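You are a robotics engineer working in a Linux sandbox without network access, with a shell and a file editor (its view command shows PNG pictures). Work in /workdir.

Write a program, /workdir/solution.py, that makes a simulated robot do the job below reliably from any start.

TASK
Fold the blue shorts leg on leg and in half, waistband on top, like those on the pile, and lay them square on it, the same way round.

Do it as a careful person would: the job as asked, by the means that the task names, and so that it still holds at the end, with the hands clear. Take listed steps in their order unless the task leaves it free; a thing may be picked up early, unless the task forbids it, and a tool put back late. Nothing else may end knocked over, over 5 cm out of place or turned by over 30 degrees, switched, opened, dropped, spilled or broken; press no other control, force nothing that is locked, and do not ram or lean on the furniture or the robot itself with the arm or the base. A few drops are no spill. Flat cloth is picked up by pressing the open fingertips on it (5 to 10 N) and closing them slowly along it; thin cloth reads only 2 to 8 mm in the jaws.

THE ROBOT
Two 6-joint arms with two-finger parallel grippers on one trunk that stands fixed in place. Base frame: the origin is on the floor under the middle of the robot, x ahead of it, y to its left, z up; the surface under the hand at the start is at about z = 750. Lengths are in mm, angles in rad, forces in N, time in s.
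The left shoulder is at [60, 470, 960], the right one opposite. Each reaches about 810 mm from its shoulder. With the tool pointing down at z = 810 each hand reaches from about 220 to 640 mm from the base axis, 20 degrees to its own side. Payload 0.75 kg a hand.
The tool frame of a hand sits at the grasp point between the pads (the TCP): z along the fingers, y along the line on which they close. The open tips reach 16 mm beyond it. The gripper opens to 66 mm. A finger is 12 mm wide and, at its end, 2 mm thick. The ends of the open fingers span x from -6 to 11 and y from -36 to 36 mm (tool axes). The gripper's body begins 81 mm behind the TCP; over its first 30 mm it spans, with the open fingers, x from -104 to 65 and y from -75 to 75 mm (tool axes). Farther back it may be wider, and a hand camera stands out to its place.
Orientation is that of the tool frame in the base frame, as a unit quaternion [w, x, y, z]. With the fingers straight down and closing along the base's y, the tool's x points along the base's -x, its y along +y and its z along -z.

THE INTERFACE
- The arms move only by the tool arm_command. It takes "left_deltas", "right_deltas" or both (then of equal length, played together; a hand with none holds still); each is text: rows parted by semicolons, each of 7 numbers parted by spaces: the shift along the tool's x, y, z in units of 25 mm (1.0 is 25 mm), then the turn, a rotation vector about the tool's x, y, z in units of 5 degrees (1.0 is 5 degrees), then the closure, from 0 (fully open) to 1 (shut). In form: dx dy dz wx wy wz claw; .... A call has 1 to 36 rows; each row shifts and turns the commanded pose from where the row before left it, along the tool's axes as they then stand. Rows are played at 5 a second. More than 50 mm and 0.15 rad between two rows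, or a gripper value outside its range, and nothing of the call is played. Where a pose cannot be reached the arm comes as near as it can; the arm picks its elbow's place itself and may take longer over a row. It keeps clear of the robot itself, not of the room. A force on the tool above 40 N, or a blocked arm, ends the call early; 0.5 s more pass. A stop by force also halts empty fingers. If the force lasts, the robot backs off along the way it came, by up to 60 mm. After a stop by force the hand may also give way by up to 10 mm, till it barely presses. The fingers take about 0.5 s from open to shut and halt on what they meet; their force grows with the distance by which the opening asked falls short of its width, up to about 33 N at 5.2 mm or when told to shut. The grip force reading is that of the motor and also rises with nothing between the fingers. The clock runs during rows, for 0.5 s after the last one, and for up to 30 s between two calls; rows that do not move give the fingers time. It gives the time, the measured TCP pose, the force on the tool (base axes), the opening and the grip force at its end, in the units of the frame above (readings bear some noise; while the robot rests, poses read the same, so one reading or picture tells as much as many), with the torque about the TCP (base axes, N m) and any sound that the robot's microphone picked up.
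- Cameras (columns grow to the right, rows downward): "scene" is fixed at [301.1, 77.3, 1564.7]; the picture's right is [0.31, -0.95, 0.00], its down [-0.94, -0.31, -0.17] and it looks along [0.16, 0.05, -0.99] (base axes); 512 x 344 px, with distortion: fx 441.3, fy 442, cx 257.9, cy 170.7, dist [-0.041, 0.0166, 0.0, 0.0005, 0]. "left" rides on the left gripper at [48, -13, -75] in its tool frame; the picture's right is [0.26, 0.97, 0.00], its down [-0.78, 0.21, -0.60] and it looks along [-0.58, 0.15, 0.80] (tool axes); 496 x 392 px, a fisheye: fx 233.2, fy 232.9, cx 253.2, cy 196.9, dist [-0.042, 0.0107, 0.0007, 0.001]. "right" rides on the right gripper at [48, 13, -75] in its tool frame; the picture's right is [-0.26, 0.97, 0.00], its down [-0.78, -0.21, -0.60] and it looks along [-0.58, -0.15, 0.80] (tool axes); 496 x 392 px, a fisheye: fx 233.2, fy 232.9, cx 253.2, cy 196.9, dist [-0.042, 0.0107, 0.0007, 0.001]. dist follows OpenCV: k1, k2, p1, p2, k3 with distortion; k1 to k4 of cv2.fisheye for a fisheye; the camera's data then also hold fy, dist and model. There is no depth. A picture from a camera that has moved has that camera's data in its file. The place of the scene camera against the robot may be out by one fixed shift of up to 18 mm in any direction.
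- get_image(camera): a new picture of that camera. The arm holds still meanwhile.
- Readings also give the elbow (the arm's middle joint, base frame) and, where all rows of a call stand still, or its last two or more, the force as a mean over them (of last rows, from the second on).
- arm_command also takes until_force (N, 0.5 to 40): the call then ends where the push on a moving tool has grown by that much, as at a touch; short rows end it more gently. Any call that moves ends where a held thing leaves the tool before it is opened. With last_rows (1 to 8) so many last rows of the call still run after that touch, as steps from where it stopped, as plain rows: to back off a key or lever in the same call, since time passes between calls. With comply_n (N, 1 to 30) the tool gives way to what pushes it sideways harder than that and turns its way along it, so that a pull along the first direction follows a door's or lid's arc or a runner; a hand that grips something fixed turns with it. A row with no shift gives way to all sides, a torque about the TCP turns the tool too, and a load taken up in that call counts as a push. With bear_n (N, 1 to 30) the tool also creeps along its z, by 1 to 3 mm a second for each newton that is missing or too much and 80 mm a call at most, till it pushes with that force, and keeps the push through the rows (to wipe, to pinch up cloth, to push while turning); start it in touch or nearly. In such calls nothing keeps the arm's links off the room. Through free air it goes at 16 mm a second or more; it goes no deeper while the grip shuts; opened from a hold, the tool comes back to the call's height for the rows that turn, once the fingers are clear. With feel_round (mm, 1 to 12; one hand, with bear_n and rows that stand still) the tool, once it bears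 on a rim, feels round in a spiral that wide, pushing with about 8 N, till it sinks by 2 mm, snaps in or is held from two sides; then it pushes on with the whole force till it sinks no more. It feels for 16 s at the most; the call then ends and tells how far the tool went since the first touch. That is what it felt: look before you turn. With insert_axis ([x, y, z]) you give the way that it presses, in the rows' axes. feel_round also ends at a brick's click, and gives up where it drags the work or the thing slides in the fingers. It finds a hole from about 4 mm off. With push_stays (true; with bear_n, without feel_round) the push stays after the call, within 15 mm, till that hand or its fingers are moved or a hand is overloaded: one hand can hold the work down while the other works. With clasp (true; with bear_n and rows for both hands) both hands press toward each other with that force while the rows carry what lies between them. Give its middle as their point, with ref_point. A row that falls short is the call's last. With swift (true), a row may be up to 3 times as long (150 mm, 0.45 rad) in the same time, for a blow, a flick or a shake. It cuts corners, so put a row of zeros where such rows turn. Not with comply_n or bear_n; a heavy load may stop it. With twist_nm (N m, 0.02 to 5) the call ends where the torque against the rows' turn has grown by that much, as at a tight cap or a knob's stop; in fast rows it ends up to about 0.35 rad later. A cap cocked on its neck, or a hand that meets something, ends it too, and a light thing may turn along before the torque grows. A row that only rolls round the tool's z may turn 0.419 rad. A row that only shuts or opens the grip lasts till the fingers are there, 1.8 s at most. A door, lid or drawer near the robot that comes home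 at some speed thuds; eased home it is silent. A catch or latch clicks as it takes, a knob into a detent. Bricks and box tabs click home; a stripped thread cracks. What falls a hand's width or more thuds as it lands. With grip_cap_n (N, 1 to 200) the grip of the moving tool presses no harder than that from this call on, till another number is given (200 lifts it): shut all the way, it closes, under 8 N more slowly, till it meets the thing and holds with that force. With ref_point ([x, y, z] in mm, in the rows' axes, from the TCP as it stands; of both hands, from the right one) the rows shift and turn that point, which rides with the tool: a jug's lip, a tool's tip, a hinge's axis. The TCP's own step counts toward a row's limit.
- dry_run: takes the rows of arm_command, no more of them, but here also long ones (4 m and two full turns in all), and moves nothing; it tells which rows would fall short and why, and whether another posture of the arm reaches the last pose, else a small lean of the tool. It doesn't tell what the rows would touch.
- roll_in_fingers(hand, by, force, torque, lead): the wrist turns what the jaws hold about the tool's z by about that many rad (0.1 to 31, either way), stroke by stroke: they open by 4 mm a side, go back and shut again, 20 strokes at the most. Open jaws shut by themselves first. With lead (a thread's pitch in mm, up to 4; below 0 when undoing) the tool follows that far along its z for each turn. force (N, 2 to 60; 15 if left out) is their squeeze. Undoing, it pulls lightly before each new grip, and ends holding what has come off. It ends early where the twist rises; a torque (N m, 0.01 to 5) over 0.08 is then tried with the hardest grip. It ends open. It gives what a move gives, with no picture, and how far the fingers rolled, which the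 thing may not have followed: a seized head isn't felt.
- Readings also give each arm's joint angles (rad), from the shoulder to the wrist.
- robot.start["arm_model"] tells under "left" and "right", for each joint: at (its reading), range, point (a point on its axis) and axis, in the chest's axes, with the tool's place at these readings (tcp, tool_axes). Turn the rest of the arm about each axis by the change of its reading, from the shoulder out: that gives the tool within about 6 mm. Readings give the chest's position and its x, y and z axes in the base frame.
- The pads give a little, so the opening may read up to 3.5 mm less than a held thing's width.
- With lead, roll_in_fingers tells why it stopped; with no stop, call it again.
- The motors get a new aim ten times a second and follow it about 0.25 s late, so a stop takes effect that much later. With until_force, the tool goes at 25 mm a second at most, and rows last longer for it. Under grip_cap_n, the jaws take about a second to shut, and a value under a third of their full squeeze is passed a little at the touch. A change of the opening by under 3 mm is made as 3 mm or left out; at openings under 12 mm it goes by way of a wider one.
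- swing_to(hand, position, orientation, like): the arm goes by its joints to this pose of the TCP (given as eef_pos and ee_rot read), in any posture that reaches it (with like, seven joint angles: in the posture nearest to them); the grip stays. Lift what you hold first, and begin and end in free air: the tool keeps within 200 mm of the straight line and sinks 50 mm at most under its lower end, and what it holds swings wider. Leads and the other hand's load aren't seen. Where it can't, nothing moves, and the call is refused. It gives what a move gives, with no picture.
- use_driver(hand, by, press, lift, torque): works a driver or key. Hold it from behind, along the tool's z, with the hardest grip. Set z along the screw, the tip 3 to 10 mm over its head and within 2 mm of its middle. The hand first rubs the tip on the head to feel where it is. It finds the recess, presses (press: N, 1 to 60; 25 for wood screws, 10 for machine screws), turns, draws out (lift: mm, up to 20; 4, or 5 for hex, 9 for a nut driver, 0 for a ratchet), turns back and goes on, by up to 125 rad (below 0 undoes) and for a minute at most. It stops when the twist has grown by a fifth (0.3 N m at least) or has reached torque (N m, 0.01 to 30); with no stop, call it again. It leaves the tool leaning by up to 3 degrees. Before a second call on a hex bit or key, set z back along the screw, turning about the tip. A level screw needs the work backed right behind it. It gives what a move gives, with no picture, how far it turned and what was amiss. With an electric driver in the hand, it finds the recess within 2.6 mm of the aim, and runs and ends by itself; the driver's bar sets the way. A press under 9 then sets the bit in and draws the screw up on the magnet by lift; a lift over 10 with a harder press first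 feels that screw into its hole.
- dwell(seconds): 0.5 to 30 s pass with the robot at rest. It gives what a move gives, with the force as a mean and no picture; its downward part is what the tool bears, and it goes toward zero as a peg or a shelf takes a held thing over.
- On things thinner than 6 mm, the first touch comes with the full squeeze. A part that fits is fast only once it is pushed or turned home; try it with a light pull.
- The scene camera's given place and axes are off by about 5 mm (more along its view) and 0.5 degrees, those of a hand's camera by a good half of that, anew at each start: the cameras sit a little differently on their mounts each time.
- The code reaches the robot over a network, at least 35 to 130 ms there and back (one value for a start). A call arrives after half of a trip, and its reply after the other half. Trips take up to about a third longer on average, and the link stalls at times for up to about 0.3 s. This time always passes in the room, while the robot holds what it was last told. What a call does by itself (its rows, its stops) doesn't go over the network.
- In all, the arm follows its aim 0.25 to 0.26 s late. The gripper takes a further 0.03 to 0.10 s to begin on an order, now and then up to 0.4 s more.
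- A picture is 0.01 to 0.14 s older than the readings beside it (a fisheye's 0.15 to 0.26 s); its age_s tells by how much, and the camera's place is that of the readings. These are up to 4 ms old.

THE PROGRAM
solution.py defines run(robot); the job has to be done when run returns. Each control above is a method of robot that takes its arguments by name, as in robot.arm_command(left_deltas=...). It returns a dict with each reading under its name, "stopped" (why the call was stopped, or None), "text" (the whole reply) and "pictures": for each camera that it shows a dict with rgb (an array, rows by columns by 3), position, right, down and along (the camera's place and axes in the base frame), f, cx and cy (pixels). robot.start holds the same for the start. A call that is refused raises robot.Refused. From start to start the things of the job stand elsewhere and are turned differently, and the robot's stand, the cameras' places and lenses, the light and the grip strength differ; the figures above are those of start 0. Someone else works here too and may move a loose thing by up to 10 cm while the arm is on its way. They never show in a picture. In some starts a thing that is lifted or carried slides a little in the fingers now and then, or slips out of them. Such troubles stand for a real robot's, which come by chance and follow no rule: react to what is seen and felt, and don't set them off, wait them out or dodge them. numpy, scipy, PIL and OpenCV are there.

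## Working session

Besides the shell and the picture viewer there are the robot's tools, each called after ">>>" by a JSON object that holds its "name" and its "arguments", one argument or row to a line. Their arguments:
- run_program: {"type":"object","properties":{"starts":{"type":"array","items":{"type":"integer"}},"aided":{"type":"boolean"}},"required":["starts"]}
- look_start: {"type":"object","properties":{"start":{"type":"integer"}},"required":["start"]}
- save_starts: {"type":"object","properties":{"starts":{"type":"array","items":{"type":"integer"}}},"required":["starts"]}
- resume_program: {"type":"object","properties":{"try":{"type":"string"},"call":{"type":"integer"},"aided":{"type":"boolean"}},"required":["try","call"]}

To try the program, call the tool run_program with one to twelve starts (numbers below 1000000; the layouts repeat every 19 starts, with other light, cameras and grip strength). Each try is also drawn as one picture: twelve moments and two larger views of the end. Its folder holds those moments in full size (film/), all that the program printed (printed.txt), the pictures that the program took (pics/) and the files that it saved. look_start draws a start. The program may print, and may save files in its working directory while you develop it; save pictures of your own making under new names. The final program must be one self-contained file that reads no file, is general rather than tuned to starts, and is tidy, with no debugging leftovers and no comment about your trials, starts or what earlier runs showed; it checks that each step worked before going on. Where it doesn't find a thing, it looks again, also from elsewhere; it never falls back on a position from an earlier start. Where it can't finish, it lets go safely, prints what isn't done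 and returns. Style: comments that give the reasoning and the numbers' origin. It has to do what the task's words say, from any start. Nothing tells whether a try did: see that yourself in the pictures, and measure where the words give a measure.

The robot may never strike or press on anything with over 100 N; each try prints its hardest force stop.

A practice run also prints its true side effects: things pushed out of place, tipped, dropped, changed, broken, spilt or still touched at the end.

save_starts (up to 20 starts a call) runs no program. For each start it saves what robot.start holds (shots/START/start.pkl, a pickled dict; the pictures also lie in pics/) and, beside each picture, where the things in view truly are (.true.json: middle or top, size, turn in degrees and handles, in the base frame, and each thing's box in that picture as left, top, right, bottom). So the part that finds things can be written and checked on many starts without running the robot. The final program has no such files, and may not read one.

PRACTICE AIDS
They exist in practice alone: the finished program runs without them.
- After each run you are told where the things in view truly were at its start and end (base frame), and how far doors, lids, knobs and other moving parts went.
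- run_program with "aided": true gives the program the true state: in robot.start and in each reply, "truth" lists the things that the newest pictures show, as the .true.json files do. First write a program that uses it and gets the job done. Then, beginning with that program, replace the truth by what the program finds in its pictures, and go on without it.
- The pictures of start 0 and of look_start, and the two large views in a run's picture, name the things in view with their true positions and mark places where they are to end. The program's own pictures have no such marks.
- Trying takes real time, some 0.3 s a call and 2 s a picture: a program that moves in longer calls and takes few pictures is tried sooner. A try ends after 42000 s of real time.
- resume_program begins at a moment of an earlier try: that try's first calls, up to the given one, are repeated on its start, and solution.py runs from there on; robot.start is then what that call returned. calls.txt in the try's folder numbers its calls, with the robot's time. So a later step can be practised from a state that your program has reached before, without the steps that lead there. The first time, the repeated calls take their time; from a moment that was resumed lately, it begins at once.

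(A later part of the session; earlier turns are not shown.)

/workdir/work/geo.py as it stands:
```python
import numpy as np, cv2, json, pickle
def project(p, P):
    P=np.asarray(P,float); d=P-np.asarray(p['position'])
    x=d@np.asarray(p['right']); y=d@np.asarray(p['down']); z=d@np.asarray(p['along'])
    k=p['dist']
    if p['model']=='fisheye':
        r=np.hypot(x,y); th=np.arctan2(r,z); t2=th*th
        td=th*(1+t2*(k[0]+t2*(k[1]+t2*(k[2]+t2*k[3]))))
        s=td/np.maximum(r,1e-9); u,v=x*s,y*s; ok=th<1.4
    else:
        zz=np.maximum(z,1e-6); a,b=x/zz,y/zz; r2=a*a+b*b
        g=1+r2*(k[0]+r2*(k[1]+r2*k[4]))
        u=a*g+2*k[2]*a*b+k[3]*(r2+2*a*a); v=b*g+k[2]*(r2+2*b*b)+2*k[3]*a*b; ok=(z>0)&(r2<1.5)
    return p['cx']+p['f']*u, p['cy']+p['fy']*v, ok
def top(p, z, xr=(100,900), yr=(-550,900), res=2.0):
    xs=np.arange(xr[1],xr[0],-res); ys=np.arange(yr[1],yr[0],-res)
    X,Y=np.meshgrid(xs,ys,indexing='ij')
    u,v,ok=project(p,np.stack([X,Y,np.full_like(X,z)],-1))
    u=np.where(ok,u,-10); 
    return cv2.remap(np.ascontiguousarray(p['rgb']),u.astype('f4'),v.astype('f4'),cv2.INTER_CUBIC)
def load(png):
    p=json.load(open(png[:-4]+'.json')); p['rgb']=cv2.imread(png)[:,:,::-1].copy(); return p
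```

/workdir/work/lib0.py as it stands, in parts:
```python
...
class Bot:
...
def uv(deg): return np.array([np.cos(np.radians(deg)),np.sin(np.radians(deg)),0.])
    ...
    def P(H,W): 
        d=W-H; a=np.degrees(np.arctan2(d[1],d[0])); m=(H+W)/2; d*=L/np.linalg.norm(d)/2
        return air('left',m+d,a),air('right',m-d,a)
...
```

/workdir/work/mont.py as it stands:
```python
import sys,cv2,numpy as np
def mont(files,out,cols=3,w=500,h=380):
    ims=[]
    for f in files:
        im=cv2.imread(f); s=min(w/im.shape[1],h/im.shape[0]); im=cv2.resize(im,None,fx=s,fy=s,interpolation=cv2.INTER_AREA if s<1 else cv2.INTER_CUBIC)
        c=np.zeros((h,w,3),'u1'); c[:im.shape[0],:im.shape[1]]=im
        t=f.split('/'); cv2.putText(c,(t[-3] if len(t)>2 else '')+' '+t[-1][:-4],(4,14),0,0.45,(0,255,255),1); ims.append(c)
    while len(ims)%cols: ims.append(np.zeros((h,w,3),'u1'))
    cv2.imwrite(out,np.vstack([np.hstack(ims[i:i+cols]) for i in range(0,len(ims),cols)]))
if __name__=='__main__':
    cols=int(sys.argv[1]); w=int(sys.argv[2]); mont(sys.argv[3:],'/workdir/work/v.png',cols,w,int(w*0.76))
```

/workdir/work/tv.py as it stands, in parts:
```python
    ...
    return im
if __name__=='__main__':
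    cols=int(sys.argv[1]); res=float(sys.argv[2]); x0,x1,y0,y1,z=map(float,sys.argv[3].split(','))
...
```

View /workdir/work/v.png

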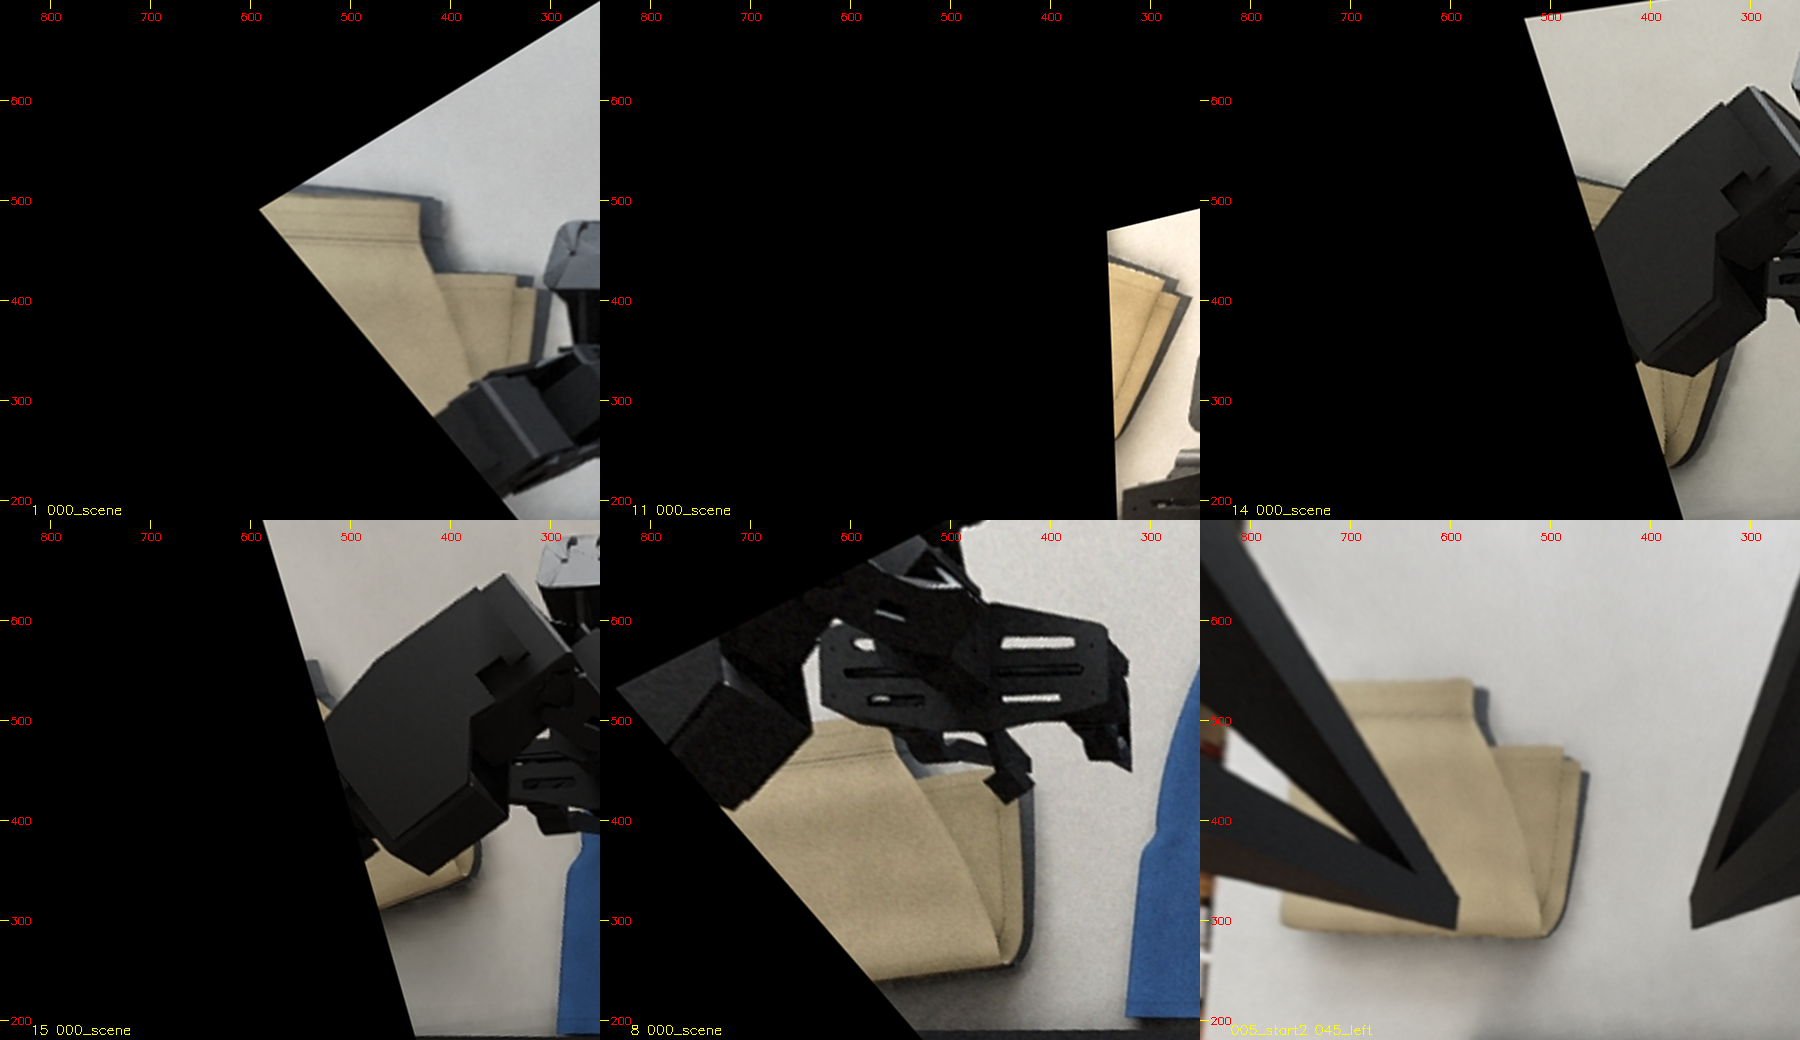

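View /workdir/start0/pics/000_scene.png

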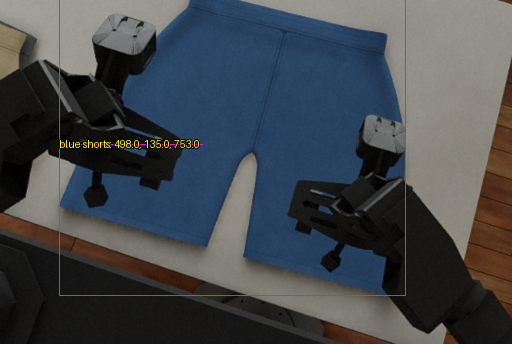

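```bash
cd /workdir/work; cat tmpl.py | head -50; python - <<'E'
import pickle,numpy as np
d=pickle.load(open('../runs/006_start2/cal.pkl','rb'))
print(len(d['rec'])); r=d['rec'][3]; print(r[0],r[1],{k:v for k,v in r[2].items() if k!='rgb'},r[3],r[4],r[5]); print(d['truth']); print(d['model'])
E
```

```text
from geo import *
import pickle
from scipy.optimize import least_squares
from scipy.spatial.transform import Rotation as Rot
np.set_printoptions(precision=1,suppress=True,linewidth=200)
def blueness(rgb):
    f=rgb.astype('f4'); return (f[...,2]-f[...,0])/(f[...,2]+f[...,0]+20)
for s in (2,3,8,14):
    d=pickle.load(open(f'../runs/006_start{s}/cal.pkl','rb')); t=[t for t in d['truth'] if 'own_corners' in t][0]
    c=np.array(t['own_corners'])[:,:2]; o=(c[0]+c[1])/2; v=(c[1]-c[0]); v/=np.linalg.norm(v); u=np.array([v[1],-v[0]])
    us=np.arange(-30,520,1.); vs=np.arange(-350,351,1.); U,V=np.meshgrid(us,vs,indexing='ij')
    P=np.dstack([o[0]+U*u[0]+V*v[0],o[1]+U*u[1]+V*v[1],0*U+754])
    a,b,ok=project(d['scene'],P); im=cv2.remap(d['scene']['rgb'],a.astype('f4'),b.astype('f4'),cv2.INTER_LINEAR)
    f=im.astype('f4'); r=f[...,0]; bl=blueness(im)>0.2
    lo=np.median(r[bl]); hi=np.median(r[(~bl)&(cv2.dilate(bl.astype('u1'),np.ones((21,21)))>0)])
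    m=(r<(lo+hi)/2)&(blueness(im)>0.08)
    print(s,'corners',((c-o)@np.array([u,v]).T).round())
    for vv in (-200,-100,0,100,200): print('  v',vv,us[np.flatnonzero(np.diff(m[:,vv+350].astype(int)))])
    print('  ',[(uu,list(vs[np.flatnonzero(np.diff(m[uu+30].astype(int)))].astype(int).tolist())) for uu in (20,100,160,180,190,200,210,240,280,320,360,400,430,445,470)])
68
left air {'position': array([338.9,  94.6, 894.3]), 'right': array([-0.7401,  0.6726,  0.0023]), 'down': array([0.5372, 0.589 , 0.6038]), 'along': array([ 0.4047,  0.448 , -0.7972]), 'f': 233.2, 'cx': 253.2, 'cy': 196.9, 'fy': 232.9, 'dist': array([-0.042 ,  0.0107,  0.0007,  0.001 ]), 'model': 'fisheye', 'age_s': 0.164} {'stopped': None, 'taken': ''} (array([372.25932272, 126.26363755, 816.        ]), array([[-8.40847676e-01, -5.41271823e-01,  1.43086523e-17],
       [-5.41271823e-01,  8.40847676e-01,  5.14620645e-18],
       [ 1.52041005e-17,  2.37278850e-19, -1.00000000e+00]])) {'stopped': None, 't': 7.3, 'left_eef_pos': [373.1, 132.5, 819.0], 'left_ee_rot': [0.004, -0.282, 0.959, 0.003], 'left_ft_force': [-5.1, 6.2, 2.1], 'left_ft_torque': [-0.13, -0.02, -0.06], 'left_finger_gap': 65.9, 'left_finger_force': 0.0, 'left_joint angles': [0.827, 0.559, 0.0, 1.592, -0.01, 0.993, 1.403], 'left_elbow': [201.9, 315.9, 1182.9], 'right_eef_pos': [262.5, -398.4, 1026.5], 'right_ee_rot': [-0.129, 0.0, 0.992, 0.01], 'right_ft_force': [4.9, 2.0, 1.5], 'right_ft_torque': [0.02, -0.11, -0.11], 'right_finger_gap': 65.9, 'right_finger_force': 0.1, 'right_joint angles': [0.26, -0.309, 0.0, 2.028, 0.086, 1.667, 0.257], 'right_elbow': [26.8, -479.0, 1263.9], "left joints allow a turn about the tool's z of": [4.363, -1.571], 'chest position': [-0.1, -0.2, 960.2], 'chest axes': [[1.0, 0.0, 0.0], [0.0, 1.0, 0.0], [0.0, 0.0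, 1.0]]}
[{'name': 'blue shorts', 'centre': [462.0, 64.0, 753.0], 'corners': [[233.0, 388.0, 756.0], [215.0, -246.0, 756.0], [698.0, -137.0, 760.0], [709.0, 256.0, 757.0]], 'top_z': 767.0, 'own_corners': [[215.0, -246.0, 756.0], [233.0, 388.0, 756.0], [709.0, 256.0, 757.0], [698.0, -137.0, 760.0]], 'lies_open': 1.0, 'neck': [704.0, 57.0, 753.0]}, {'name': 'folded beige shorts', 'centre': [424.0, 645.0, 774.0], 'size': [317.0, 278.0, 16.0], 'yaw': -88.0, 'tilt': 0, 'foot_top_z': [766.0, 782.0]}, {'name': 'folded grey shorts', 'centre': [417.0, 631.0, 758.0], 'size': [317.0, 278.0, 16.0], 'yaw': -91.0, 'tilt': 0, 'foot_top_z': [747.0, 768.0]}]
{'left': {'at': [0.23806, 0.06388, 0.00017, 1.7469, -0.00105, 1.35054, 0.23649], 'range': [[-3.05433, 3.05433], [-1.81514, 1.22173], [0.0, 0.0], [0.03491, 3.10669], [-3.05433, 3.05433], [-1.8326, 2.19911], [-3.05433, 3.05433]], 'point': [[60.0, 470.0, -48.1], [60.0, 470.0, 0.0], [60.0, 470.0, 0.0], [136.4, 451.5, 295.6], [325.1, 405.6, 248.0], [419.5, 382.7, 224.3], [417.6, 383.3, 119.6]], 'axis': [[0.0, 0.0, -1.0], [0.2359, 0.9718, 0.0], [0.0, 0.0, 0.0], [0.2359, 0.9718, 0.0], [-0.9439, 0.2291, 0.2377], [0.2361, 0.9717, 0.0011], [0.0189, -0.0057, 0.9998]], 'slides': [False, False, False, False, False, False, False], 'tcp': [415.8, 383.9, 24.6], 'tool_axes': [[-0.9998, 0.0011, 0.0181], [0.0012, 1.0, 0.0057], [-0.0181, 0.0057, -0.9998]]}, 'right': {'at': [1.00077, 0.72239, 0.0, 0.82781, 0.00175, 1.61687, 0.99135], 'range': [[-3.05433, 3.05433], [-1.81514, 1.22173], [0.0, 0.0], [0.03491, 3.10669], [-3.05433, 3.05433], [-1.8326, 2.19911], [-3.05433, 3.05433]], 'point': [[60.0, -470.0, -48.0], [60.0, -470.0, 0.0], [60.0, -470.0, 0.0], [191.1, -265.4, 185.7], [299.1, -97.1, 189.9], [353.0, -12.9, 191.9], [351.4, -15.0, 87.2]], 'axis': [[0.0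, 0.0, 1.0], [-0.8419, 0.5397, 0.0], [0.0, 0.0, 0.0], [-0.8419, 0.5397, 0.0], [0.5396, 0.8417, 0.0207], [-0.8419, 0.5396, 0.0017], [-0.0151, -0.0204, -0.9997]], 'slides': [False, False, False, False, False, False, False], 'tcp': [350.1, -17.0, -7.7], 'tool_axes': [[-0.9999, -0.0085, 0.0145], [-0.0088, 0.9998, -0.0203], [-0.0143, -0.0204, -0.9997]]}}
```

```bash
cd /workdir; ls runs/006_start2/pics | grep png | tr '\n' ' '; python work/mont.py 4 400 $(ls runs/006_start2/pics/*left.png | sed -n '3,8p;29,34p')
```

```text
000_left.png 000_right.png 000_scene.png 002_scene.png 003_left.png 004_right.png 007_left.png 011_left.png 014_left.png 017_left.png 021_left.png 024_left.png 028_left.png 031_left.png 035_left.png 038_left.png 042_left.png 045_left.png 049_left.png 052_left.png 056_left.png 059_left.png 063_left.png 066_left.png 070_left.png 073_left.png 077_left.png 080_left.png 084_left.png 087_left.png 091_left.png 094_left.png 097_left.png 099_left.png 102_left.png 105_left.png 108_left.png 110_left.png 113_left.png 119_right.png 122_right.png 126_right.png 129_right.png 132_right.png 136_right.png 139_right.png 143_right.png 146_right.png 149_right.png 153_right.png 156_right.png 159_right.png 163_right.png 166_right.png 169_right.png 173_right.png 176_right.png 179_right.png 183_right.png 186_right.png 189_right.png 193_right.png 196_right.png 199_right.png 203_right.png 205_right.png 207_right.png 210_right.png 213_right.png 216_right.png 218_right.png 220_right.png 
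```

View /workdir/work/v.png

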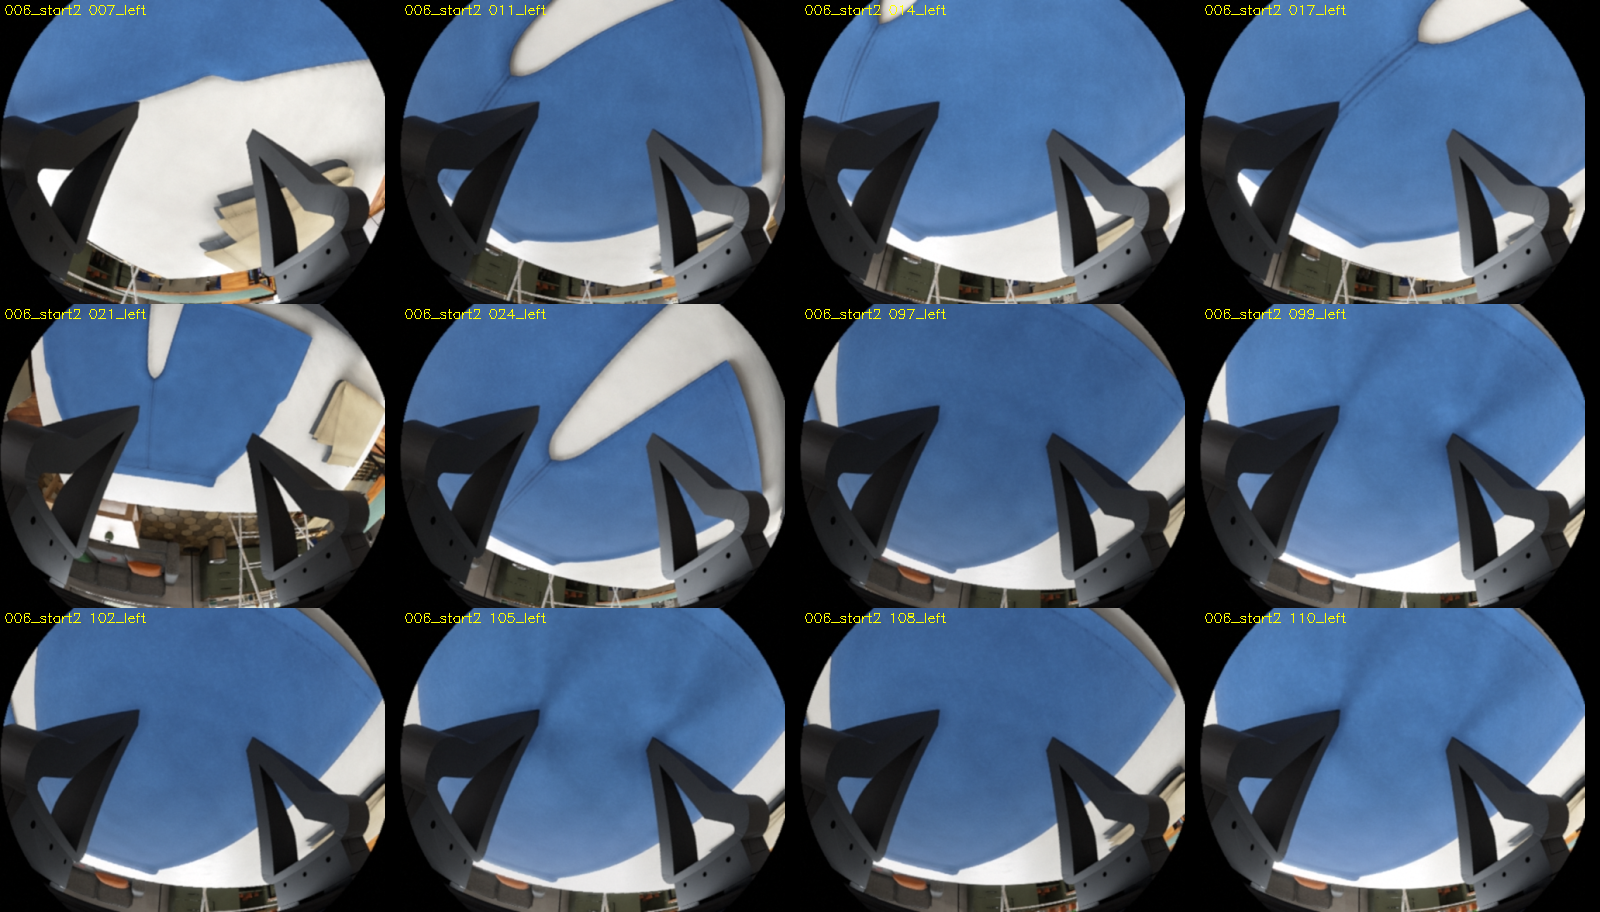

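```bash
cd /workdir/work; cat > cal.py <<'E'
from geo import *
import pickle
from scipy.optimize import least_squares
from scipy.ndimage import distance_transform_edt, map_coordinates
from scipy.spatial.transform import Rotation as Rot
np.set_printoptions(precision=1,suppress=True,linewidth=200)
def blueness(rgb):
    f=rgb.astype('f4'); return (f[...,2]-f[...,0])/(f[...,2]+f[...,0]+20)
half=[(0,35),(0,319),(20,319),(100,312),(160,306),(180,303),(190,297),(200,290),(210,288),(240,285),(280,277),(320,265),(360,249),(400,230),(430,215),(445,204),(470,199),(483,198)]
inner=[(198,0),(196,4),(190,9),(180,14),(160,19),(100,25),(20,33)]
poly=np.array(half+[(u,-v) for u,v in half[::-1]]+[(u,-v) for u,v in inner[::-1]]+inner[1:],float)
m=np.zeros((1600,2000),'u1'); cv2.fillPoly(m,[np.round((poly[:,::-1]+[500,150])*2*8).astype('i4')],1,shift=3)
SD=(distance_transform_edt(1-m)-distance_transform_edt(m))/2
def sd(uv): return map_coordinates(SD,[(uv[:,0]+150)*2,(uv[:,1]+500)*2],order=1,mode='nearest')
def rays(p,px):
    K=np.array([[p['f'],0,p['cx']],[0,p['fy'],p['cy']],[0,0,1.]])
    if p['model']=='fisheye':
        a=(px-[p['cx'],p['cy']])/[p['f'],p['fy']]; td=np.linalg.norm(a,axis=1); th=td.copy(); k=p['dist']
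        for _ in range(8): t2=th*th; th=td/(1+t2*(k[0]+t2*(k[1]+t2*(k[2]+t2*k[3]))))
        d=np.c_[a/np.maximum(td,1e-9)[:,None]*np.sin(th)[:,None],np.cos(th)]
    else:
        a=cv2.undistortPoints(px[:,None].astype('f8'),K,np.array(p['dist'],float))[:,0]; d=np.c_[a,np.ones(len(a))]; d/=np.linalg.norm(d,axis=1)[:,None]
    return d@np.array([p['right'],p['down'],p['along']])
def edge(p):
    rgb=p['rgb']; bl=blueness(rgb); g=rgb.astype('f4').max(2); r=rgb[...,0].astype('f4')
    mk=((bl>0.17)&(g>50)).astype('u1')
    c=np.vstack([c[:,0] for c in cv2.findContours(mk,cv2.RETR_LIST,cv2.CHAIN_APPROX_NONE)[0] if len(c)>40] or [np.zeros((0,2),int)])
    dark=cv2.dilate((g<55).astype('u1'),np.ones((7,7)))>0
    white=cv2.dilate(((np.abs(bl)<0.1)&(r>110)).astype('u1'),np.ones((9,9)))>0
    k=~dark[c[:,1],c[:,0]]&white[c[:,1],c[:,0]]&(c[:,0]>2)&(c[:,1]>2)&(c[:,0]<rgb.shape[1]-3)&(c[:,1]<rgb.shape[0]-3)
    c=c[k]; sm=cv2.GaussianBlur(mk.astype('f4'),(0,0),1.5); gy,gx=np.gradient(sm); n=-np.c_[gx[c[:,1],c[:,0]],gy[c[:,1],c[:,0]]]; n/=np.linalg.norm(n,axis=1)[:,None]+1e-9
    return c+0.5*n,n
if __name__=='__main__':
  out=[]
  for s in (2,3,8,14):
    d=pickle.load(open(f'../runs/006_start{s}/cal.pkl','rb')); t=[t for t in d['truth'] if 'own_corners' in t][0]
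    c=np.array(t['own_corners'])[:,:2]; o=(c[0]+c[1])/2; v=(c[1]-c[0]); v/=np.linalg.norm(v); u=np.array([v[1],-v[0]]); B=np.array([u,v]).T
    for r in d['rec']:
        h,tag,p=r[:3]; rd=r[5] if len(r)>5 else r[3]
        px,n=edge(p)
        if len(px)<100: continue
        d0=rays(p,px); d1=rays(p,px+n); k=d0[:,2]<-0.2; d0,d1=d0[k],d1[k]; tcp=np.array(rd[h+'_eef_pos'])
        def res(x,prior=True):
            R=Rot.from_rotvec(np.radians(x[3:])).as_matrix(); c0=tcp+x[:3]+R@(p['position']-tcp)
            def f(d):
                d=d@R.T; P=c0+d*((754-c0[2])/np.minimum(d[:,2],-0.02))[:,None]; return (P[:,:2]-o)@B
            a,b=f(d0),f(d1); sc=np.linalg.norm(a-b,axis=1)
            return np.r_[sd(a)/np.hypot(1.5,sc),x[:3]/15,x[3:]/5]
        x=np.zeros(6)
        for fs in (10,1.5): f=least_squares(res,x,loss='soft_l1',f_scale=fs,diff_step=None,x_scale=[5,5,5,1,1,1]); x=f.x
        cov=np.linalg.inv(f.jac.T@f.jac)*30
        out.append(dict(s=s,h=h,tag=tag,x=x,cov=cov,rd=rd,rms=np.median(np.abs(f.fun[:-6]))))
        if s in(2,): print(s,h,tag,tcp,'dp',x[:3],'dr',x[3:],'sd',np.sqrt(np.diag(cov)),'rms %.2f'%out[-1]['rms'],np.array(rd[h+'_joint angles']))
  pickle.dump(out,open('calfit.pkl','wb'))
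E
python cal.py
```

```text
2 left  [ 261.9  447.7 1029.8] dp [ 29.2 -67.   89.3] dr [15.3  1.8  2.1] sd [10.4  1.9  3.3  0.3  1.6  0.5] rms 0.49 [ 0.1 -0.3  0.   2.   0.   1.7  0.1]
2 right  [ 263.7 -398.  1026.7] dp [ -20.6  147.3 -325.6] dr [33.7  1.7 -2.4] sd [ 3.1 30.5 17.7  2.8  2.2  1.1] rms 0.13 [ 0.3 -0.3  0.   2.   0.1  1.7  0.3]
2 left air [441.2 364.7 820.9] dp [16.   2.5 -3.7] dr [1.1 3.  3.9] sd [ 3.7 17.9  5.  16.5  3.5  1. ] rms 0.27 [0.3 0.4 0.  1.9 0.  0.9 1. ]
2 left air [373.1 132.5 819. ] dp [ 7.6 -1.4  0.3] dr [ 0.1 -1.1  3.3] sd [1.  0.8 1.2 0.4 0.3 0.4] rms 0.32 [ 0.8  0.6  0.   1.6 -0.   1.   1.4]
2 left air [408.1 184.6 810.8] dp [ 6.4 -1.   0.2] dr [ 0.7 -1.   4.4] sd [1.5 4.7 2.7 1.5 0.3 0.7] rms 0.33 [ 0.7  0.6  0.   1.6 -0.   1.   1.1]
2 left air [456.1  91.6 816.4] dp [9.3 0.2 0.6] dr [ 0.3 -0.8  4.2] sd [1.3 1.1 1.9 0.4 0.4 0.6] rms 0.43 [ 0.8  0.8  0.   1.1 -0.   1.2  1.3]
2 left air [ 371.4  141.2 1052.2] dp [7.2 0.1 3.5] dr [ 0.1 -1.5  3.6] sd [3.1 2.4 1.2 0.3 0.4 0.3] rms 0.46 [ 0.8  0.4  0.   1.1 -0.   1.7  0.7]
2 left air [338.6  61.6 818.7] dp [ 5.  -2.4  0.4] dr [ 0.1 -1.3  2.9] sd [1.3 0.5 1.5 0.4 0.2 0.3] rms 0.39 [ 1.   0.7  0.   1.4 -0.   1.1  1.4]
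2 left air [360.5 154.2 810.3] dp [ 7.  -1.4  1.2] dr [ 0.1 -1.1  3. ] sd [1.1 0.9 1.3 0.5 0.3 0.4] rms 0.30 [ 0.8  0.5  0.   1.7 -0.   0.9  1.6]
2 left air [ 514.6  183.  1065.8] dp [10.9 22.4 -7.2] dr [-3.  -1.3  2.5] sd [ 7.  10.4  7.6  1.4  1.1  0.7] rms 0.43 [ 0.6  0.5  0.   0.8 -0.   1.6  0.2]
2 left air [317.2 364.2 917.4] dp [ 5.4  9.  -0.8] dr [-1.2 -1.2  3.3] sd [2.2 1.7 3.2 0.6 0.5 0.3] rms 0.62 [ 0.4 -0.1  0.   2.2 -0.   1.1 -0.3]
2 left air [482.8 286.3 916.8] dp [26.1 -0.7 -2.3] dr [1.8 1.9 4.4] sd [5.5 3.6 2.4 1.1 1.4 0.6] rms 0.30 [ 0.4  0.4  0.   1.5 -0.   1.3  0.6]
2 left air [ 579.9   23.6 1005.3] dp [46.9 -6.2 16.2] dr [-0.7  9.4  2.3] sd [21.8 37.7  8.1  5.   4.5  2.8] rms 0.41 [ 0.7  0.7  0.   0.8 -0.   0.8  0.6]
2 left air [287.  223.5 914.7] dp [ 5.7 -6.   1.6] dr [ 1.2 -1.5  3.5] sd [2.2 4.5 1.6 0.9 0.5 0.5] rms 0.30 [ 0.8  0.   0.   2.  -0.   1.1  1.5]
2 left air [470.2  56.6 844. ] dp [11.1 -0.7  1. ] dr [ 0.1 -0.6  3.9] sd [1.6 1.2 0.9 0.2 0.4 0.5] rms 0.40 [ 0.8  0.9  0.   0.8 -0.   1.3  0.8]
2 left air [ 442.   270.6 1057.8] dp [7.4 2.4 5. ] dr [ 0.8 -1.3  3.6] sd [5.  2.7 2.2 0.4 0.6 0.3] rms 0.48 [ 0.5  0.3  0.   1.2 -0.   1.7 -0.1]
2 left air [ 547.2  244.  1015.4] dp [17.2  6.7 -0.8] dr [-0.2  0.2  3.7] sd [5.8 3.3 3.4 0.6 0.9 0.5] rms 0.43 [ 0.4  0.6  0.   0.8 -0.   1.6 -0.1]
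2 left air [ 537.8   32.8 1010.8] dp [ -2.9 -28.   -1.6] dr [ 1.3 -2.   4.9] sd [ 7.5 12.   3.6  1.4  1.3  1. ] rms 0.45 [ 0.7  0.7  0.   0.8 -0.   1.1  0. ]
2 left air [ 564.3  322.8 1064.1] dp [43.3  9.5  5.2] dr [-0.5  4.8  2.9] sd [38.8  7.4 16.9  1.5  7.   0.6] rms 0.44 [0.3 0.5 0.  0.8 0.  1.6 0.2]
2 left air [ 349.6  -44.8 1057.1] dp [ 2.2 -9.8  3.7] dr [-0.1 -0.1  2.4] sd [3.5 3.7 1.6 0.5 0.5 0.3] rms 0.58 [ 1.1  0.5  0.   0.9 -0.   1.3  1.3]
2 left air [ 517.   310.2 1067.4] dp [17.1  7.4  0.5] dr [ 0.3 -0.2  3.6] sd [7.1 3.3 4.2 0.6 0.9 0.5] rms 0.48 [ 0.3  0.5  0.   0.8  0.   1.8 -0.2]
2 left air [492.5 300.3 848.9] dp [13.9  7.  -4.3] dr [-0.7  0.4  3.7] sd [3.2 4.1 1.5 2.  1.4 0.6] rms 0.30 [ 0.4  0.5  0.   1.6 -0.   1.1  1.2]
2 left air [314.  158.7 839.6] dp [ 3.1 -0.7  0.2] dr [-0.1 -1.9  3.1] sd [1.2 1.3 1.  0.4 0.2 0.3] rms 0.37 [ 0.9  0.4  0.   1.8 -0.   1.   0.8]
2 left air [ 466.6  -34.1 1056.4] dp [  5.9 -11.6   2.7] dr [-0.3  0.7  1.1] sd [6.1 5.1 2.4 0.8 0.9 0.6] rms 0.49 [ 0.9  0.6  0.   0.8 -0.   1.   1.2]
2 left air [588.6 306.4 915.5] dp [ 5.9  6.9 -9.1] dr [ 0.8 -2.3  3.7] sd [5.2 3.5 2.6 1.2 1.7 0.4] rms 0.27 [0.3 0.8 0.  0.8 0.  1.5 0.6]
2 left air [ 352.   278.5 1064.1] dp [5.4 2.1 5. ] dr [ 0.5 -1.6  3.3] sd [2.7 2.7 2.1 0.4 0.4 0.3] rms 0.48 [ 0.6 -0.   0.   1.6 -0.   1.6  0.1]
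2 left air [ 549.    -6.3 1002.6] dp [ 41.4 -18.  -23. ] dr [-2.2  3.1  1.1] sd [49.2 77.5 21.7 13.5  8.3 10.9] rms 0.51 [ 0.8  0.7  0.   0.9 -0.   0.8  0.2]
2 left air [ 396.9   82.9 1052.3] dp [ 6.  -1.   4.9] dr [-0.2 -1.2  3.6] sd [3.8 2.4 1.2 0.3 0.5 0.3] rms 0.50 [ 0.9  0.5  0.   0.8 -0.   1.7  1.2]
2 left over-4 [321.6 241.6 784.4] dp [-2.5  2.4  0.9] dr [-0.5 -1.7  3. ] sd [2.5 2.8 0.4 0.7 0.2 0.5] rms 0.36 [0.7 0.3 0.  2.2 0.1 0.6 0.6]
2 left touch-4 [322.3 241.1 771.1] dp [2.7 9.3 1.3] dr [-2.1 -1.5  2.7] sd [1.  3.6 0.5 0.8 0.2 0.6] rms 0.33 [0.7 0.4 0.  2.2 0.1 0.6 0.6]
2 left over0 [326.3 237.1 790.2] dp [4.5 2.2 1.7] dr [-0.5 -1.5  3.4] sd [1.1 3.2 0.5 0.8 0.3 0.4] rms 0.33 [ 0.7  0.4  0.   2.1 -0.   0.7  0.7]
2 left touch0 [326.9 236.7 768.9] dp [ 3.  12.1  2.1] dr [-2.9 -1.5  2.6] sd [3.7 3.9 0.6 0.9 0.3 0.7] rms 0.37 [ 0.7  0.4  0.   2.1 -0.   0.6  0.7]
2 left over4 [324.7 232.1 790.4] dp [5.6 7.4 2.7] dr [-2.1 -1.2  3.6] sd [1.4 3.  0.5 0.8 0.2 0.4] rms 0.35 [ 0.8  0.4  0.   2.  -0.1  0.8  0.8]
2 left touch4 [326.5 231.1 770.9] dp [ 3.  11.9  2.7] dr [-3.  -1.5  2.8] sd [1.2 4.  0.5 0.9 0.3 0.7] rms 0.36 [ 0.8  0.4  0.   2.  -0.1  0.7  0.8]
2 left comply [326.6 231.1 770.4] dp [ 3.2 11.3  2.7] dr [-2.7 -1.5  2.7] sd [1.2 3.7 0.5 0.9 0.3 0.7] rms 0.37 [ 0.8  0.4  0.   2.1 -0.1  0.7  0.8]
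2 right air [ 316.8 -121.6  924.7] dp [9.1 2.4 6.1] dr [-4.2 -1.3  1. ] sd [2.  4.5 1.  0.9 0.4 0.4] rms 0.37 [0.9 0.3 0.  1.6 0.  1.2 1.3]
2 right air [408.    8.9 821.8] dp [ 5.9 -4.4  6.7] dr [-2.2 -1.1  1.1] sd [1.6 1.7 1.7 0.5 0.4 0.6] rms 0.82 [0.9 0.9 0.  0.8 0.  1.2 0.7]
2 right air [ 393.8 -260.   915.2] dp [16.8 -6.1  1. ] dr [-2.1  1.3  1.9] sd [19.8 26.9 11.6  9.7  6.4  0.9] rms 0.29 [0.6 0.2 0.  1.8 0.  1.1 0.7]
2 right air [ 561.  -222.7 1015.5] dp [13.4 -6.8 -4.3] dr [-2.6  1.7  0.2] sd [7.  3.3 5.7 0.8 1.3 0.6] rms 0.35 [ 0.5  0.6  0.   0.9  0.   1.5 -0.1]
2 right air [ 381.1 -180.3 1063.7] dp [  8.  -13.6   3.7] dr [-1.7 -0.3  0.6] sd [4.5 3.1 2.9 0.5 0.6 0.4] rms 0.88 [ 0.7  0.3  0.   1.2  0.   1.7 -0.1]
2 right air [342.6 -56.9 823.5] dp [ 8.3 -2.1  4.1] dr [-3.  -1.7  1.9] sd [1.2 1.7 0.8 0.5 0.3 0.4] rms 0.32 [1.  0.7 0.  1.4 0.  1.1 1.7]
2 right air [ 350.4 -274.4  819.1] dp [12.6 -5.5  8.5] dr [0.1 2.2 2.8] sd [ 8.9 30.3 18.5 23.6  5.7  0.7] rms 0.27 [0.6 0.3 0.  2.1 0.  0.8 1.2]
2 right air [ 389.5 -131.1 1021.1] dp [ 3.9 -5.8  5.5] dr [-2.9 -1.   0.1] sd [3.6 2.9 1.9 0.5 0.4 0.3] rms 0.50 [0.8 0.4 0.  1.1 0.  1.6 0.5]
2 right air [ 420.1 -199.7  917.2] dp [  9.8 -29.8 -38.2] dr [ 6.7 -2.5  1.4] sd [2.  1.6 3.7 0.8 0.5 0.4] rms 1.22 [0.6 0.4 0.  1.5 0.  1.2 0.2]
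2 right air [ 386.6 -142.  1072. ] dp [ 10.9 -10.5   4.8] dr [-2.3 -0.4 -0.4] sd [6.4 5.6 2.8 0.8 1.  0.3] rms 0.48 [0.8 0.4 0.  1.  0.  1.7 1. ]
2 right air [297.3 -30.9 929.9] dp [ 6.3 -0.4  5.3] dr [-3.2 -2.1  1.1] sd [1.6 2.2 1.5 0.5 0.4 0.3] rms 0.45 [1.1 0.5 0.  1.2 0.  1.4 1.4]
2 right air [ 369.6 -195.2  846.6] dp [33.1 -2.  13.5] dr [-0.9  4.1  2.9] sd [4.2 1.4 2.2 0.5 0.7 0.5] rms 1.39 [ 0.7  0.4  0.   1.8  0.   1.  -0.1]
2 right air [ 534.  -291.  1017.2] dp [ 2.7 -2.7 -4.9] dr [-3.3 -0.7 -0.5] sd [48.2 64.2 29.9 14.3 10.   2.3] rms 0.28 [0.4 0.6 0.  0.9 0.  1.7 0.2]
2 right air [ 581.  -250.2 1017.2] dp [18.6 -9.4 -1.6] dr [-2.3  3.   0.6] sd [26.3  4.  14.4  1.   5.8  0.5] rms 0.35 [0.4 0.6 0.  0.9 0.  1.4 0.4]
2 right air [ 286.2 -155.   916.8] dp [11.4  0.3  7.9] dr [-3.6 -0.4  1.1] sd [2.6 7.9 2.8 1.7 0.6 0.5] rms 0.38 [0.9 0.2 0.  1.8 0.  1.1 1.6]
2 right air [ 433.  -286.8  850.4] dp [11.9 -2.  -2.5] dr [-2.5 -0.3  1.9] sd [17.7 37.8 28.5 23.2  9.6  1.9] rms 0.30 [0.4 0.4 0.  1.8 0.  1.  0.8]
2 right air [ 525.9 -179.1 1069.4] dp [-1.6 -9.1 -0.2] dr [-2.7 -0.5 -1.4] sd [6.9 3.4 5.1 0.7 0.9 0.6] rms 0.61 [ 0.6  0.5  0.   0.9  0.   1.5 -0.2]
2 right air [399.5 -71.  826. ] dp [-81.   -4.9   5.7] dr [-4.5 -5.5 -2.5] sd [2.5 1.8 0.8 0.4 0.3 0.7] rms 1.97 [0.9 0.7 0.  1.2 0.  1.2 0.2]
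2 right air [ 300.9 -261.4 1018.3] dp [10.7 14.1 26.5] dr [-7.2 -0.4  1.1] sd [14.  11.4  9.8  2.1  2.5  0.6] rms 0.29 [ 0.7 -0.1  0.   1.9  0.   1.4  0.9]
2 right air [ 341.6 -306.1  824.7] dp [ 1.4 -3.5 -1.4] dr [-0.9 -1.5  2.5] sd [28.6 29.5 30.6 24.1 18.3  6.3] rms 0.21 [0.5 0.2 0.  2.2 0.  0.7 0.7]
2 right air [ 595.4 -218.2 1065.7] dp [ 31.3 -15.8 -21.4] dr [-0.2  3.4  1.3] sd [34.7  6.  25.3  2.   7.2  0.8] rms 0.42 [0.4 0.5 0.  0.8 0.  1.3 0.4]
2 right air [ 369.2 -114.2 1016.9] dp [  6.4 -12.6   3.2] dr [-1.6 -0.9  0.7] sd [3.1 3.1 2.  0.5 0.4 0.4] rms 0.85 [0.9 0.4 0.  1.2 0.  1.6 0.1]
2 right air [ 330.8 -375.2 1018.5] dp [-5.1 -5.3  6.9] dr [-3.7 -2.1  0.2] sd [39.4 64.8 46.6 13.6  7.9  2.6] rms 0.27 [ 0.3 -0.2  0.   2.   0.   1.4  0.6]
2 right air [ 483.3 -113.8 1020.9] dp [  1.  -14.4  -3.8] dr [-1.8 -1.6  0.6] sd [10.   6.4  7.3  0.9  1.9  0.6] rms 0.65 [0.7 0.6 0.  0.8 0.  1.5 0.9]
2 right air [434.   47.2 821.5] dp [ 3.7 -9.3 14.1] dr [-2.1  1.5  2.7] sd [2.4 2.4 3.4 0.3 0.8 0.7] rms 1.30 [0.9 1.  0.  0.8 0.  1.  0.1]
2 right air [ 360.1 -266.   918.2] dp [12.1 -2.2  6.7] dr [-3.8  0.3  1.6] sd [22.  26.8 10.7  9.1  7.   0.8] rms 0.37 [0.6 0.1 0.  1.9 0.  1.1 0.7]
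2 right over-4 [307.5 -97.8 791.6] dp [-19.7 -94.3 -35.7] dr [23.  -5.6  2.2] sd [1.3 1.1 1.2 0.4 0.2 0.5] rms 0.69 [ 1.   0.6  0.   1.6 -0.   0.9  1. ]
2 right touch-4 [308.4 -96.5 772.6] dp [-27.3 -10.9 -19.6] dr [ -9.5 -13.   27.1] sd [2.8 6.4 1.7 0.7 0.4 1.7] rms 1.34 [ 1.   0.6  0.   1.6 -0.   0.9  1. ]
2 right over0 [310.3 -97.  795.2] dp [  29.5 -101.   -56. ] dr [28.6 -3.4  1.1] sd [2.4 0.8 1.5 0.4 0.3 0.6] rms 0.69 [ 1.   0.6  0.   1.7 -0.   0.9  1. ]
2 right touch0 [311.3 -95.4 771. ] dp [ 19.3 -77.  -17.7] dr [19.1 -3.8  6.4] sd [2.7 2.4 2.2 0.6 0.3 0.8] rms 1.22 [ 1.   0.6  0.   1.7 -0.   0.8  1. ]
2 right over4 [311.7 -96.7 793. ] dp [  2.6 -12.1   3.9] dr [-0.  -1.7  2.3] sd [1.2 4.1 0.5 1.1 0.3 0.5] rms 0.56 [1.  0.5 0.  1.7 0.1 0.8 0.9]
2 right touch4 [312.9 -95.7 771.6] dp [ 38.1 -95.8 -42.5] dr [23.5 -2.4  1.1] sd [2.5 1.2 1.7 0.5 0.3 0.8] rms 0.49 [1.  0.6 0.  1.7 0.1 0.8 0.9]
2 right comply [312.5 -95.2 770.7] dp [ 27.4 -85.  -28.7] dr [19.4 -3.6  4.9] sd [2.2 1.7 1.7 0.6 0.3 0.8] rms 1.01 [1.  0.6 0.  1.7 0.  0.8 0.9]
```

```bash
cd /workdir/work; cat > cal2.py <<'E'
import pickle,numpy as np
from scipy.spatial.transform import Rotation as Rot
from scipy.optimize import least_squares
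np.set_printoptions(precision=1,suppress=True,linewidth=200)
out=pickle.load(open('calfit.pkl','rb'))
def chain(m,q):
    pts=np.array(m['point'],float); ax=np.array(m['axis'],float); tcp=np.array(m['tcp'],float); T=np.array(m['tool_axes'],float).T
    for i in range(7):
        if i==2: continue
        R=Rot.from_rotvec(ax[i]*(q[i]-m['at'][i])).as_matrix()
        pts[i+1:]=pts[i]+(pts[i+1:]-pts[i])@R.T; ax[i+1:]=ax[i+1:]@R.T; tcp=pts[i]+R@(tcp-pts[i]); T=R@T
    k=[0,1,3,4,5,6]; return pts[k],ax[k],tcp,T
for s in (2,3,8,14):
    M=pickle.load(open(f'../runs/006_start{s}/cal.pkl','rb'))['model']
    for h in ('left','right'):
        rows=[o for o in out if o['s']==s and o['h']==h and o['tag']=='air' and np.abs(o['x'][:3]).max()<40 and np.abs(o['x'][3:]).max()<8 and o['rms']<0.7]
        A=[];y=[];W=[]
        for o in rows:
            pts,ax,tcp,T=chain(M[h],o['rd'][h+'_joint angles'])
            J=np.vstack([np.cross(ax,tcp-pts).T*np.pi/180,ax.T])
            # gravity torques (unit: rough masses)
            coms=[((pts[1]+pts[2])/2,1,0.8),((pts[2]+pts[4])/2,2,0.8),((pts[4]*2+tcp)/3+20*T[:,0],5,0.8)]
            tau=np.array([sum(m*np.dot(np.cross((c-pts[j])/1000,[0,0,-9.8]),ax[j]) for c,l,m in coms if l>=j) for j in range(6)])
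            A.append(np.c_[J,J[:,1]*tau[1],J[:,2]*tau[2],J[:,4]*tau[4]]); y.append(o['x']); W.append(np.linalg.cholesky(np.linalg.inv(o['cov']+np.diag([1,1,1,.04,.04,.04]))).T)
        f=least_squares(lambda x:np.r_[np.concatenate([w@(a@x-b) for a,b,w in zip(A,y,W)]),x/3],np.zeros(9),loss='soft_l1')
        good=[i for i,o in enumerate(rows) if np.sqrt(np.diag(o['cov']))[:3].max()<3.5]
        print(s,h,len(rows),'offs',np.round(f.x,2).tolist(),'mean err',np.mean([y[i] for i in good],0),'raw sd',np.std([y[i] for i in good],0),'res sd',np.std([A[i]@f.x-y[i] for i in good],0))
E
python cal2.py
```

```text
2 left 23 offs [-0.17, 0.06, 0.59, -1.1, -0.03, 3.52, 0.07, -0.59, -0.0] mean err [ 6.8  0.5  1.3  0.  -1.2  3.4] raw sd [2.3 3.2 1.7 0.5 0.4 0.4] res sd [2.2 2.5 1.5 0.6 0.4 0.4]
2 right 19 offs [0.36, 1.86, -1.93, -3.1, 3.58, 0.14, -0.07, -0.42, 1.71] mean err [ 7.3 -1.2  4.7 -3.1 -1.9  1.5] raw sd [1.  0.9 0.6 0.1 0.2 0.4] res sd [1.1 1.2 0.3 0.1 0.1 0. ]
3 left 24 offs [-1.2, -1.28, 0.33, 2.79, 1.03, -1.3, 0.08, -0.25, -0.29] mean err [ 0.8  1.3  7.9 -2.   1.7  0.7] raw sd [3.8 1.8 1.6 0.6 0.4 0.9] res sd [3.2 2.6 1.2 0.3 0.5 0.3]
3 right 23 offs [-0.65, -2.19, 1.52, 0.94, -1.61, -4.94, 0.1, 0.06, -0.22] mean err [-2.4 -1.6  2.6  1.3 -0.7  4.3] raw sd [4.1 7.4 4.8 3.5 0.7 0.4] res sd [4.8 7.5 4.9 3.5 0.6 0.5]
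8 left 18 offs [-0.57, -0.18, 0.41, -0.17, -0.28, 0.74, 0.06, -0.51, 0.11] mean err [-13.8   5.9   6.9  -3.3  -1.5   1.1] raw sd [15.9  8.2  0.7  1.6  0.6  0.1] res sd [15.7  8.   0.7  1.7  0.6  0.1]
8 right 22 offs [-1.91, 0.48, -0.82, 1.91, 1.06, 2.8, -0.04, -0.07, 1.19] mean err [ 9.1 -7.5  2.2  1.7  2.1 -5.1] raw sd [2.3 3.5 3.9 0.7 0.1 0.3] res sd [3.4 3.9 3.7 0.6 0.3 0.3]
14 left 21 offs [-2.39, -0.76, -0.71, 4.3, 1.89, 1.83, 0.12, -0.22, -1.39] mean err [ 5.5  4.5  8.4 -3.4  3.3  6.6] raw sd [0.7 0.7 0.4 1.9 0.3 0.3] res sd [0.  0.2 0.8 1.7 0.2 0.4]
14 right 26 offs [-0.46, -2.04, 1.52, 1.03, -0.36, -2.61, 0.13, -0.56, 0.44] mean err [ 2.4  3.3  9.8  1.8 -0.4  1.8] raw sd [2.5 3.4 1.6 0.6 0.4 0.6] res sd [2.2 2.9 1.4 0.4 0.2 0.5]
```

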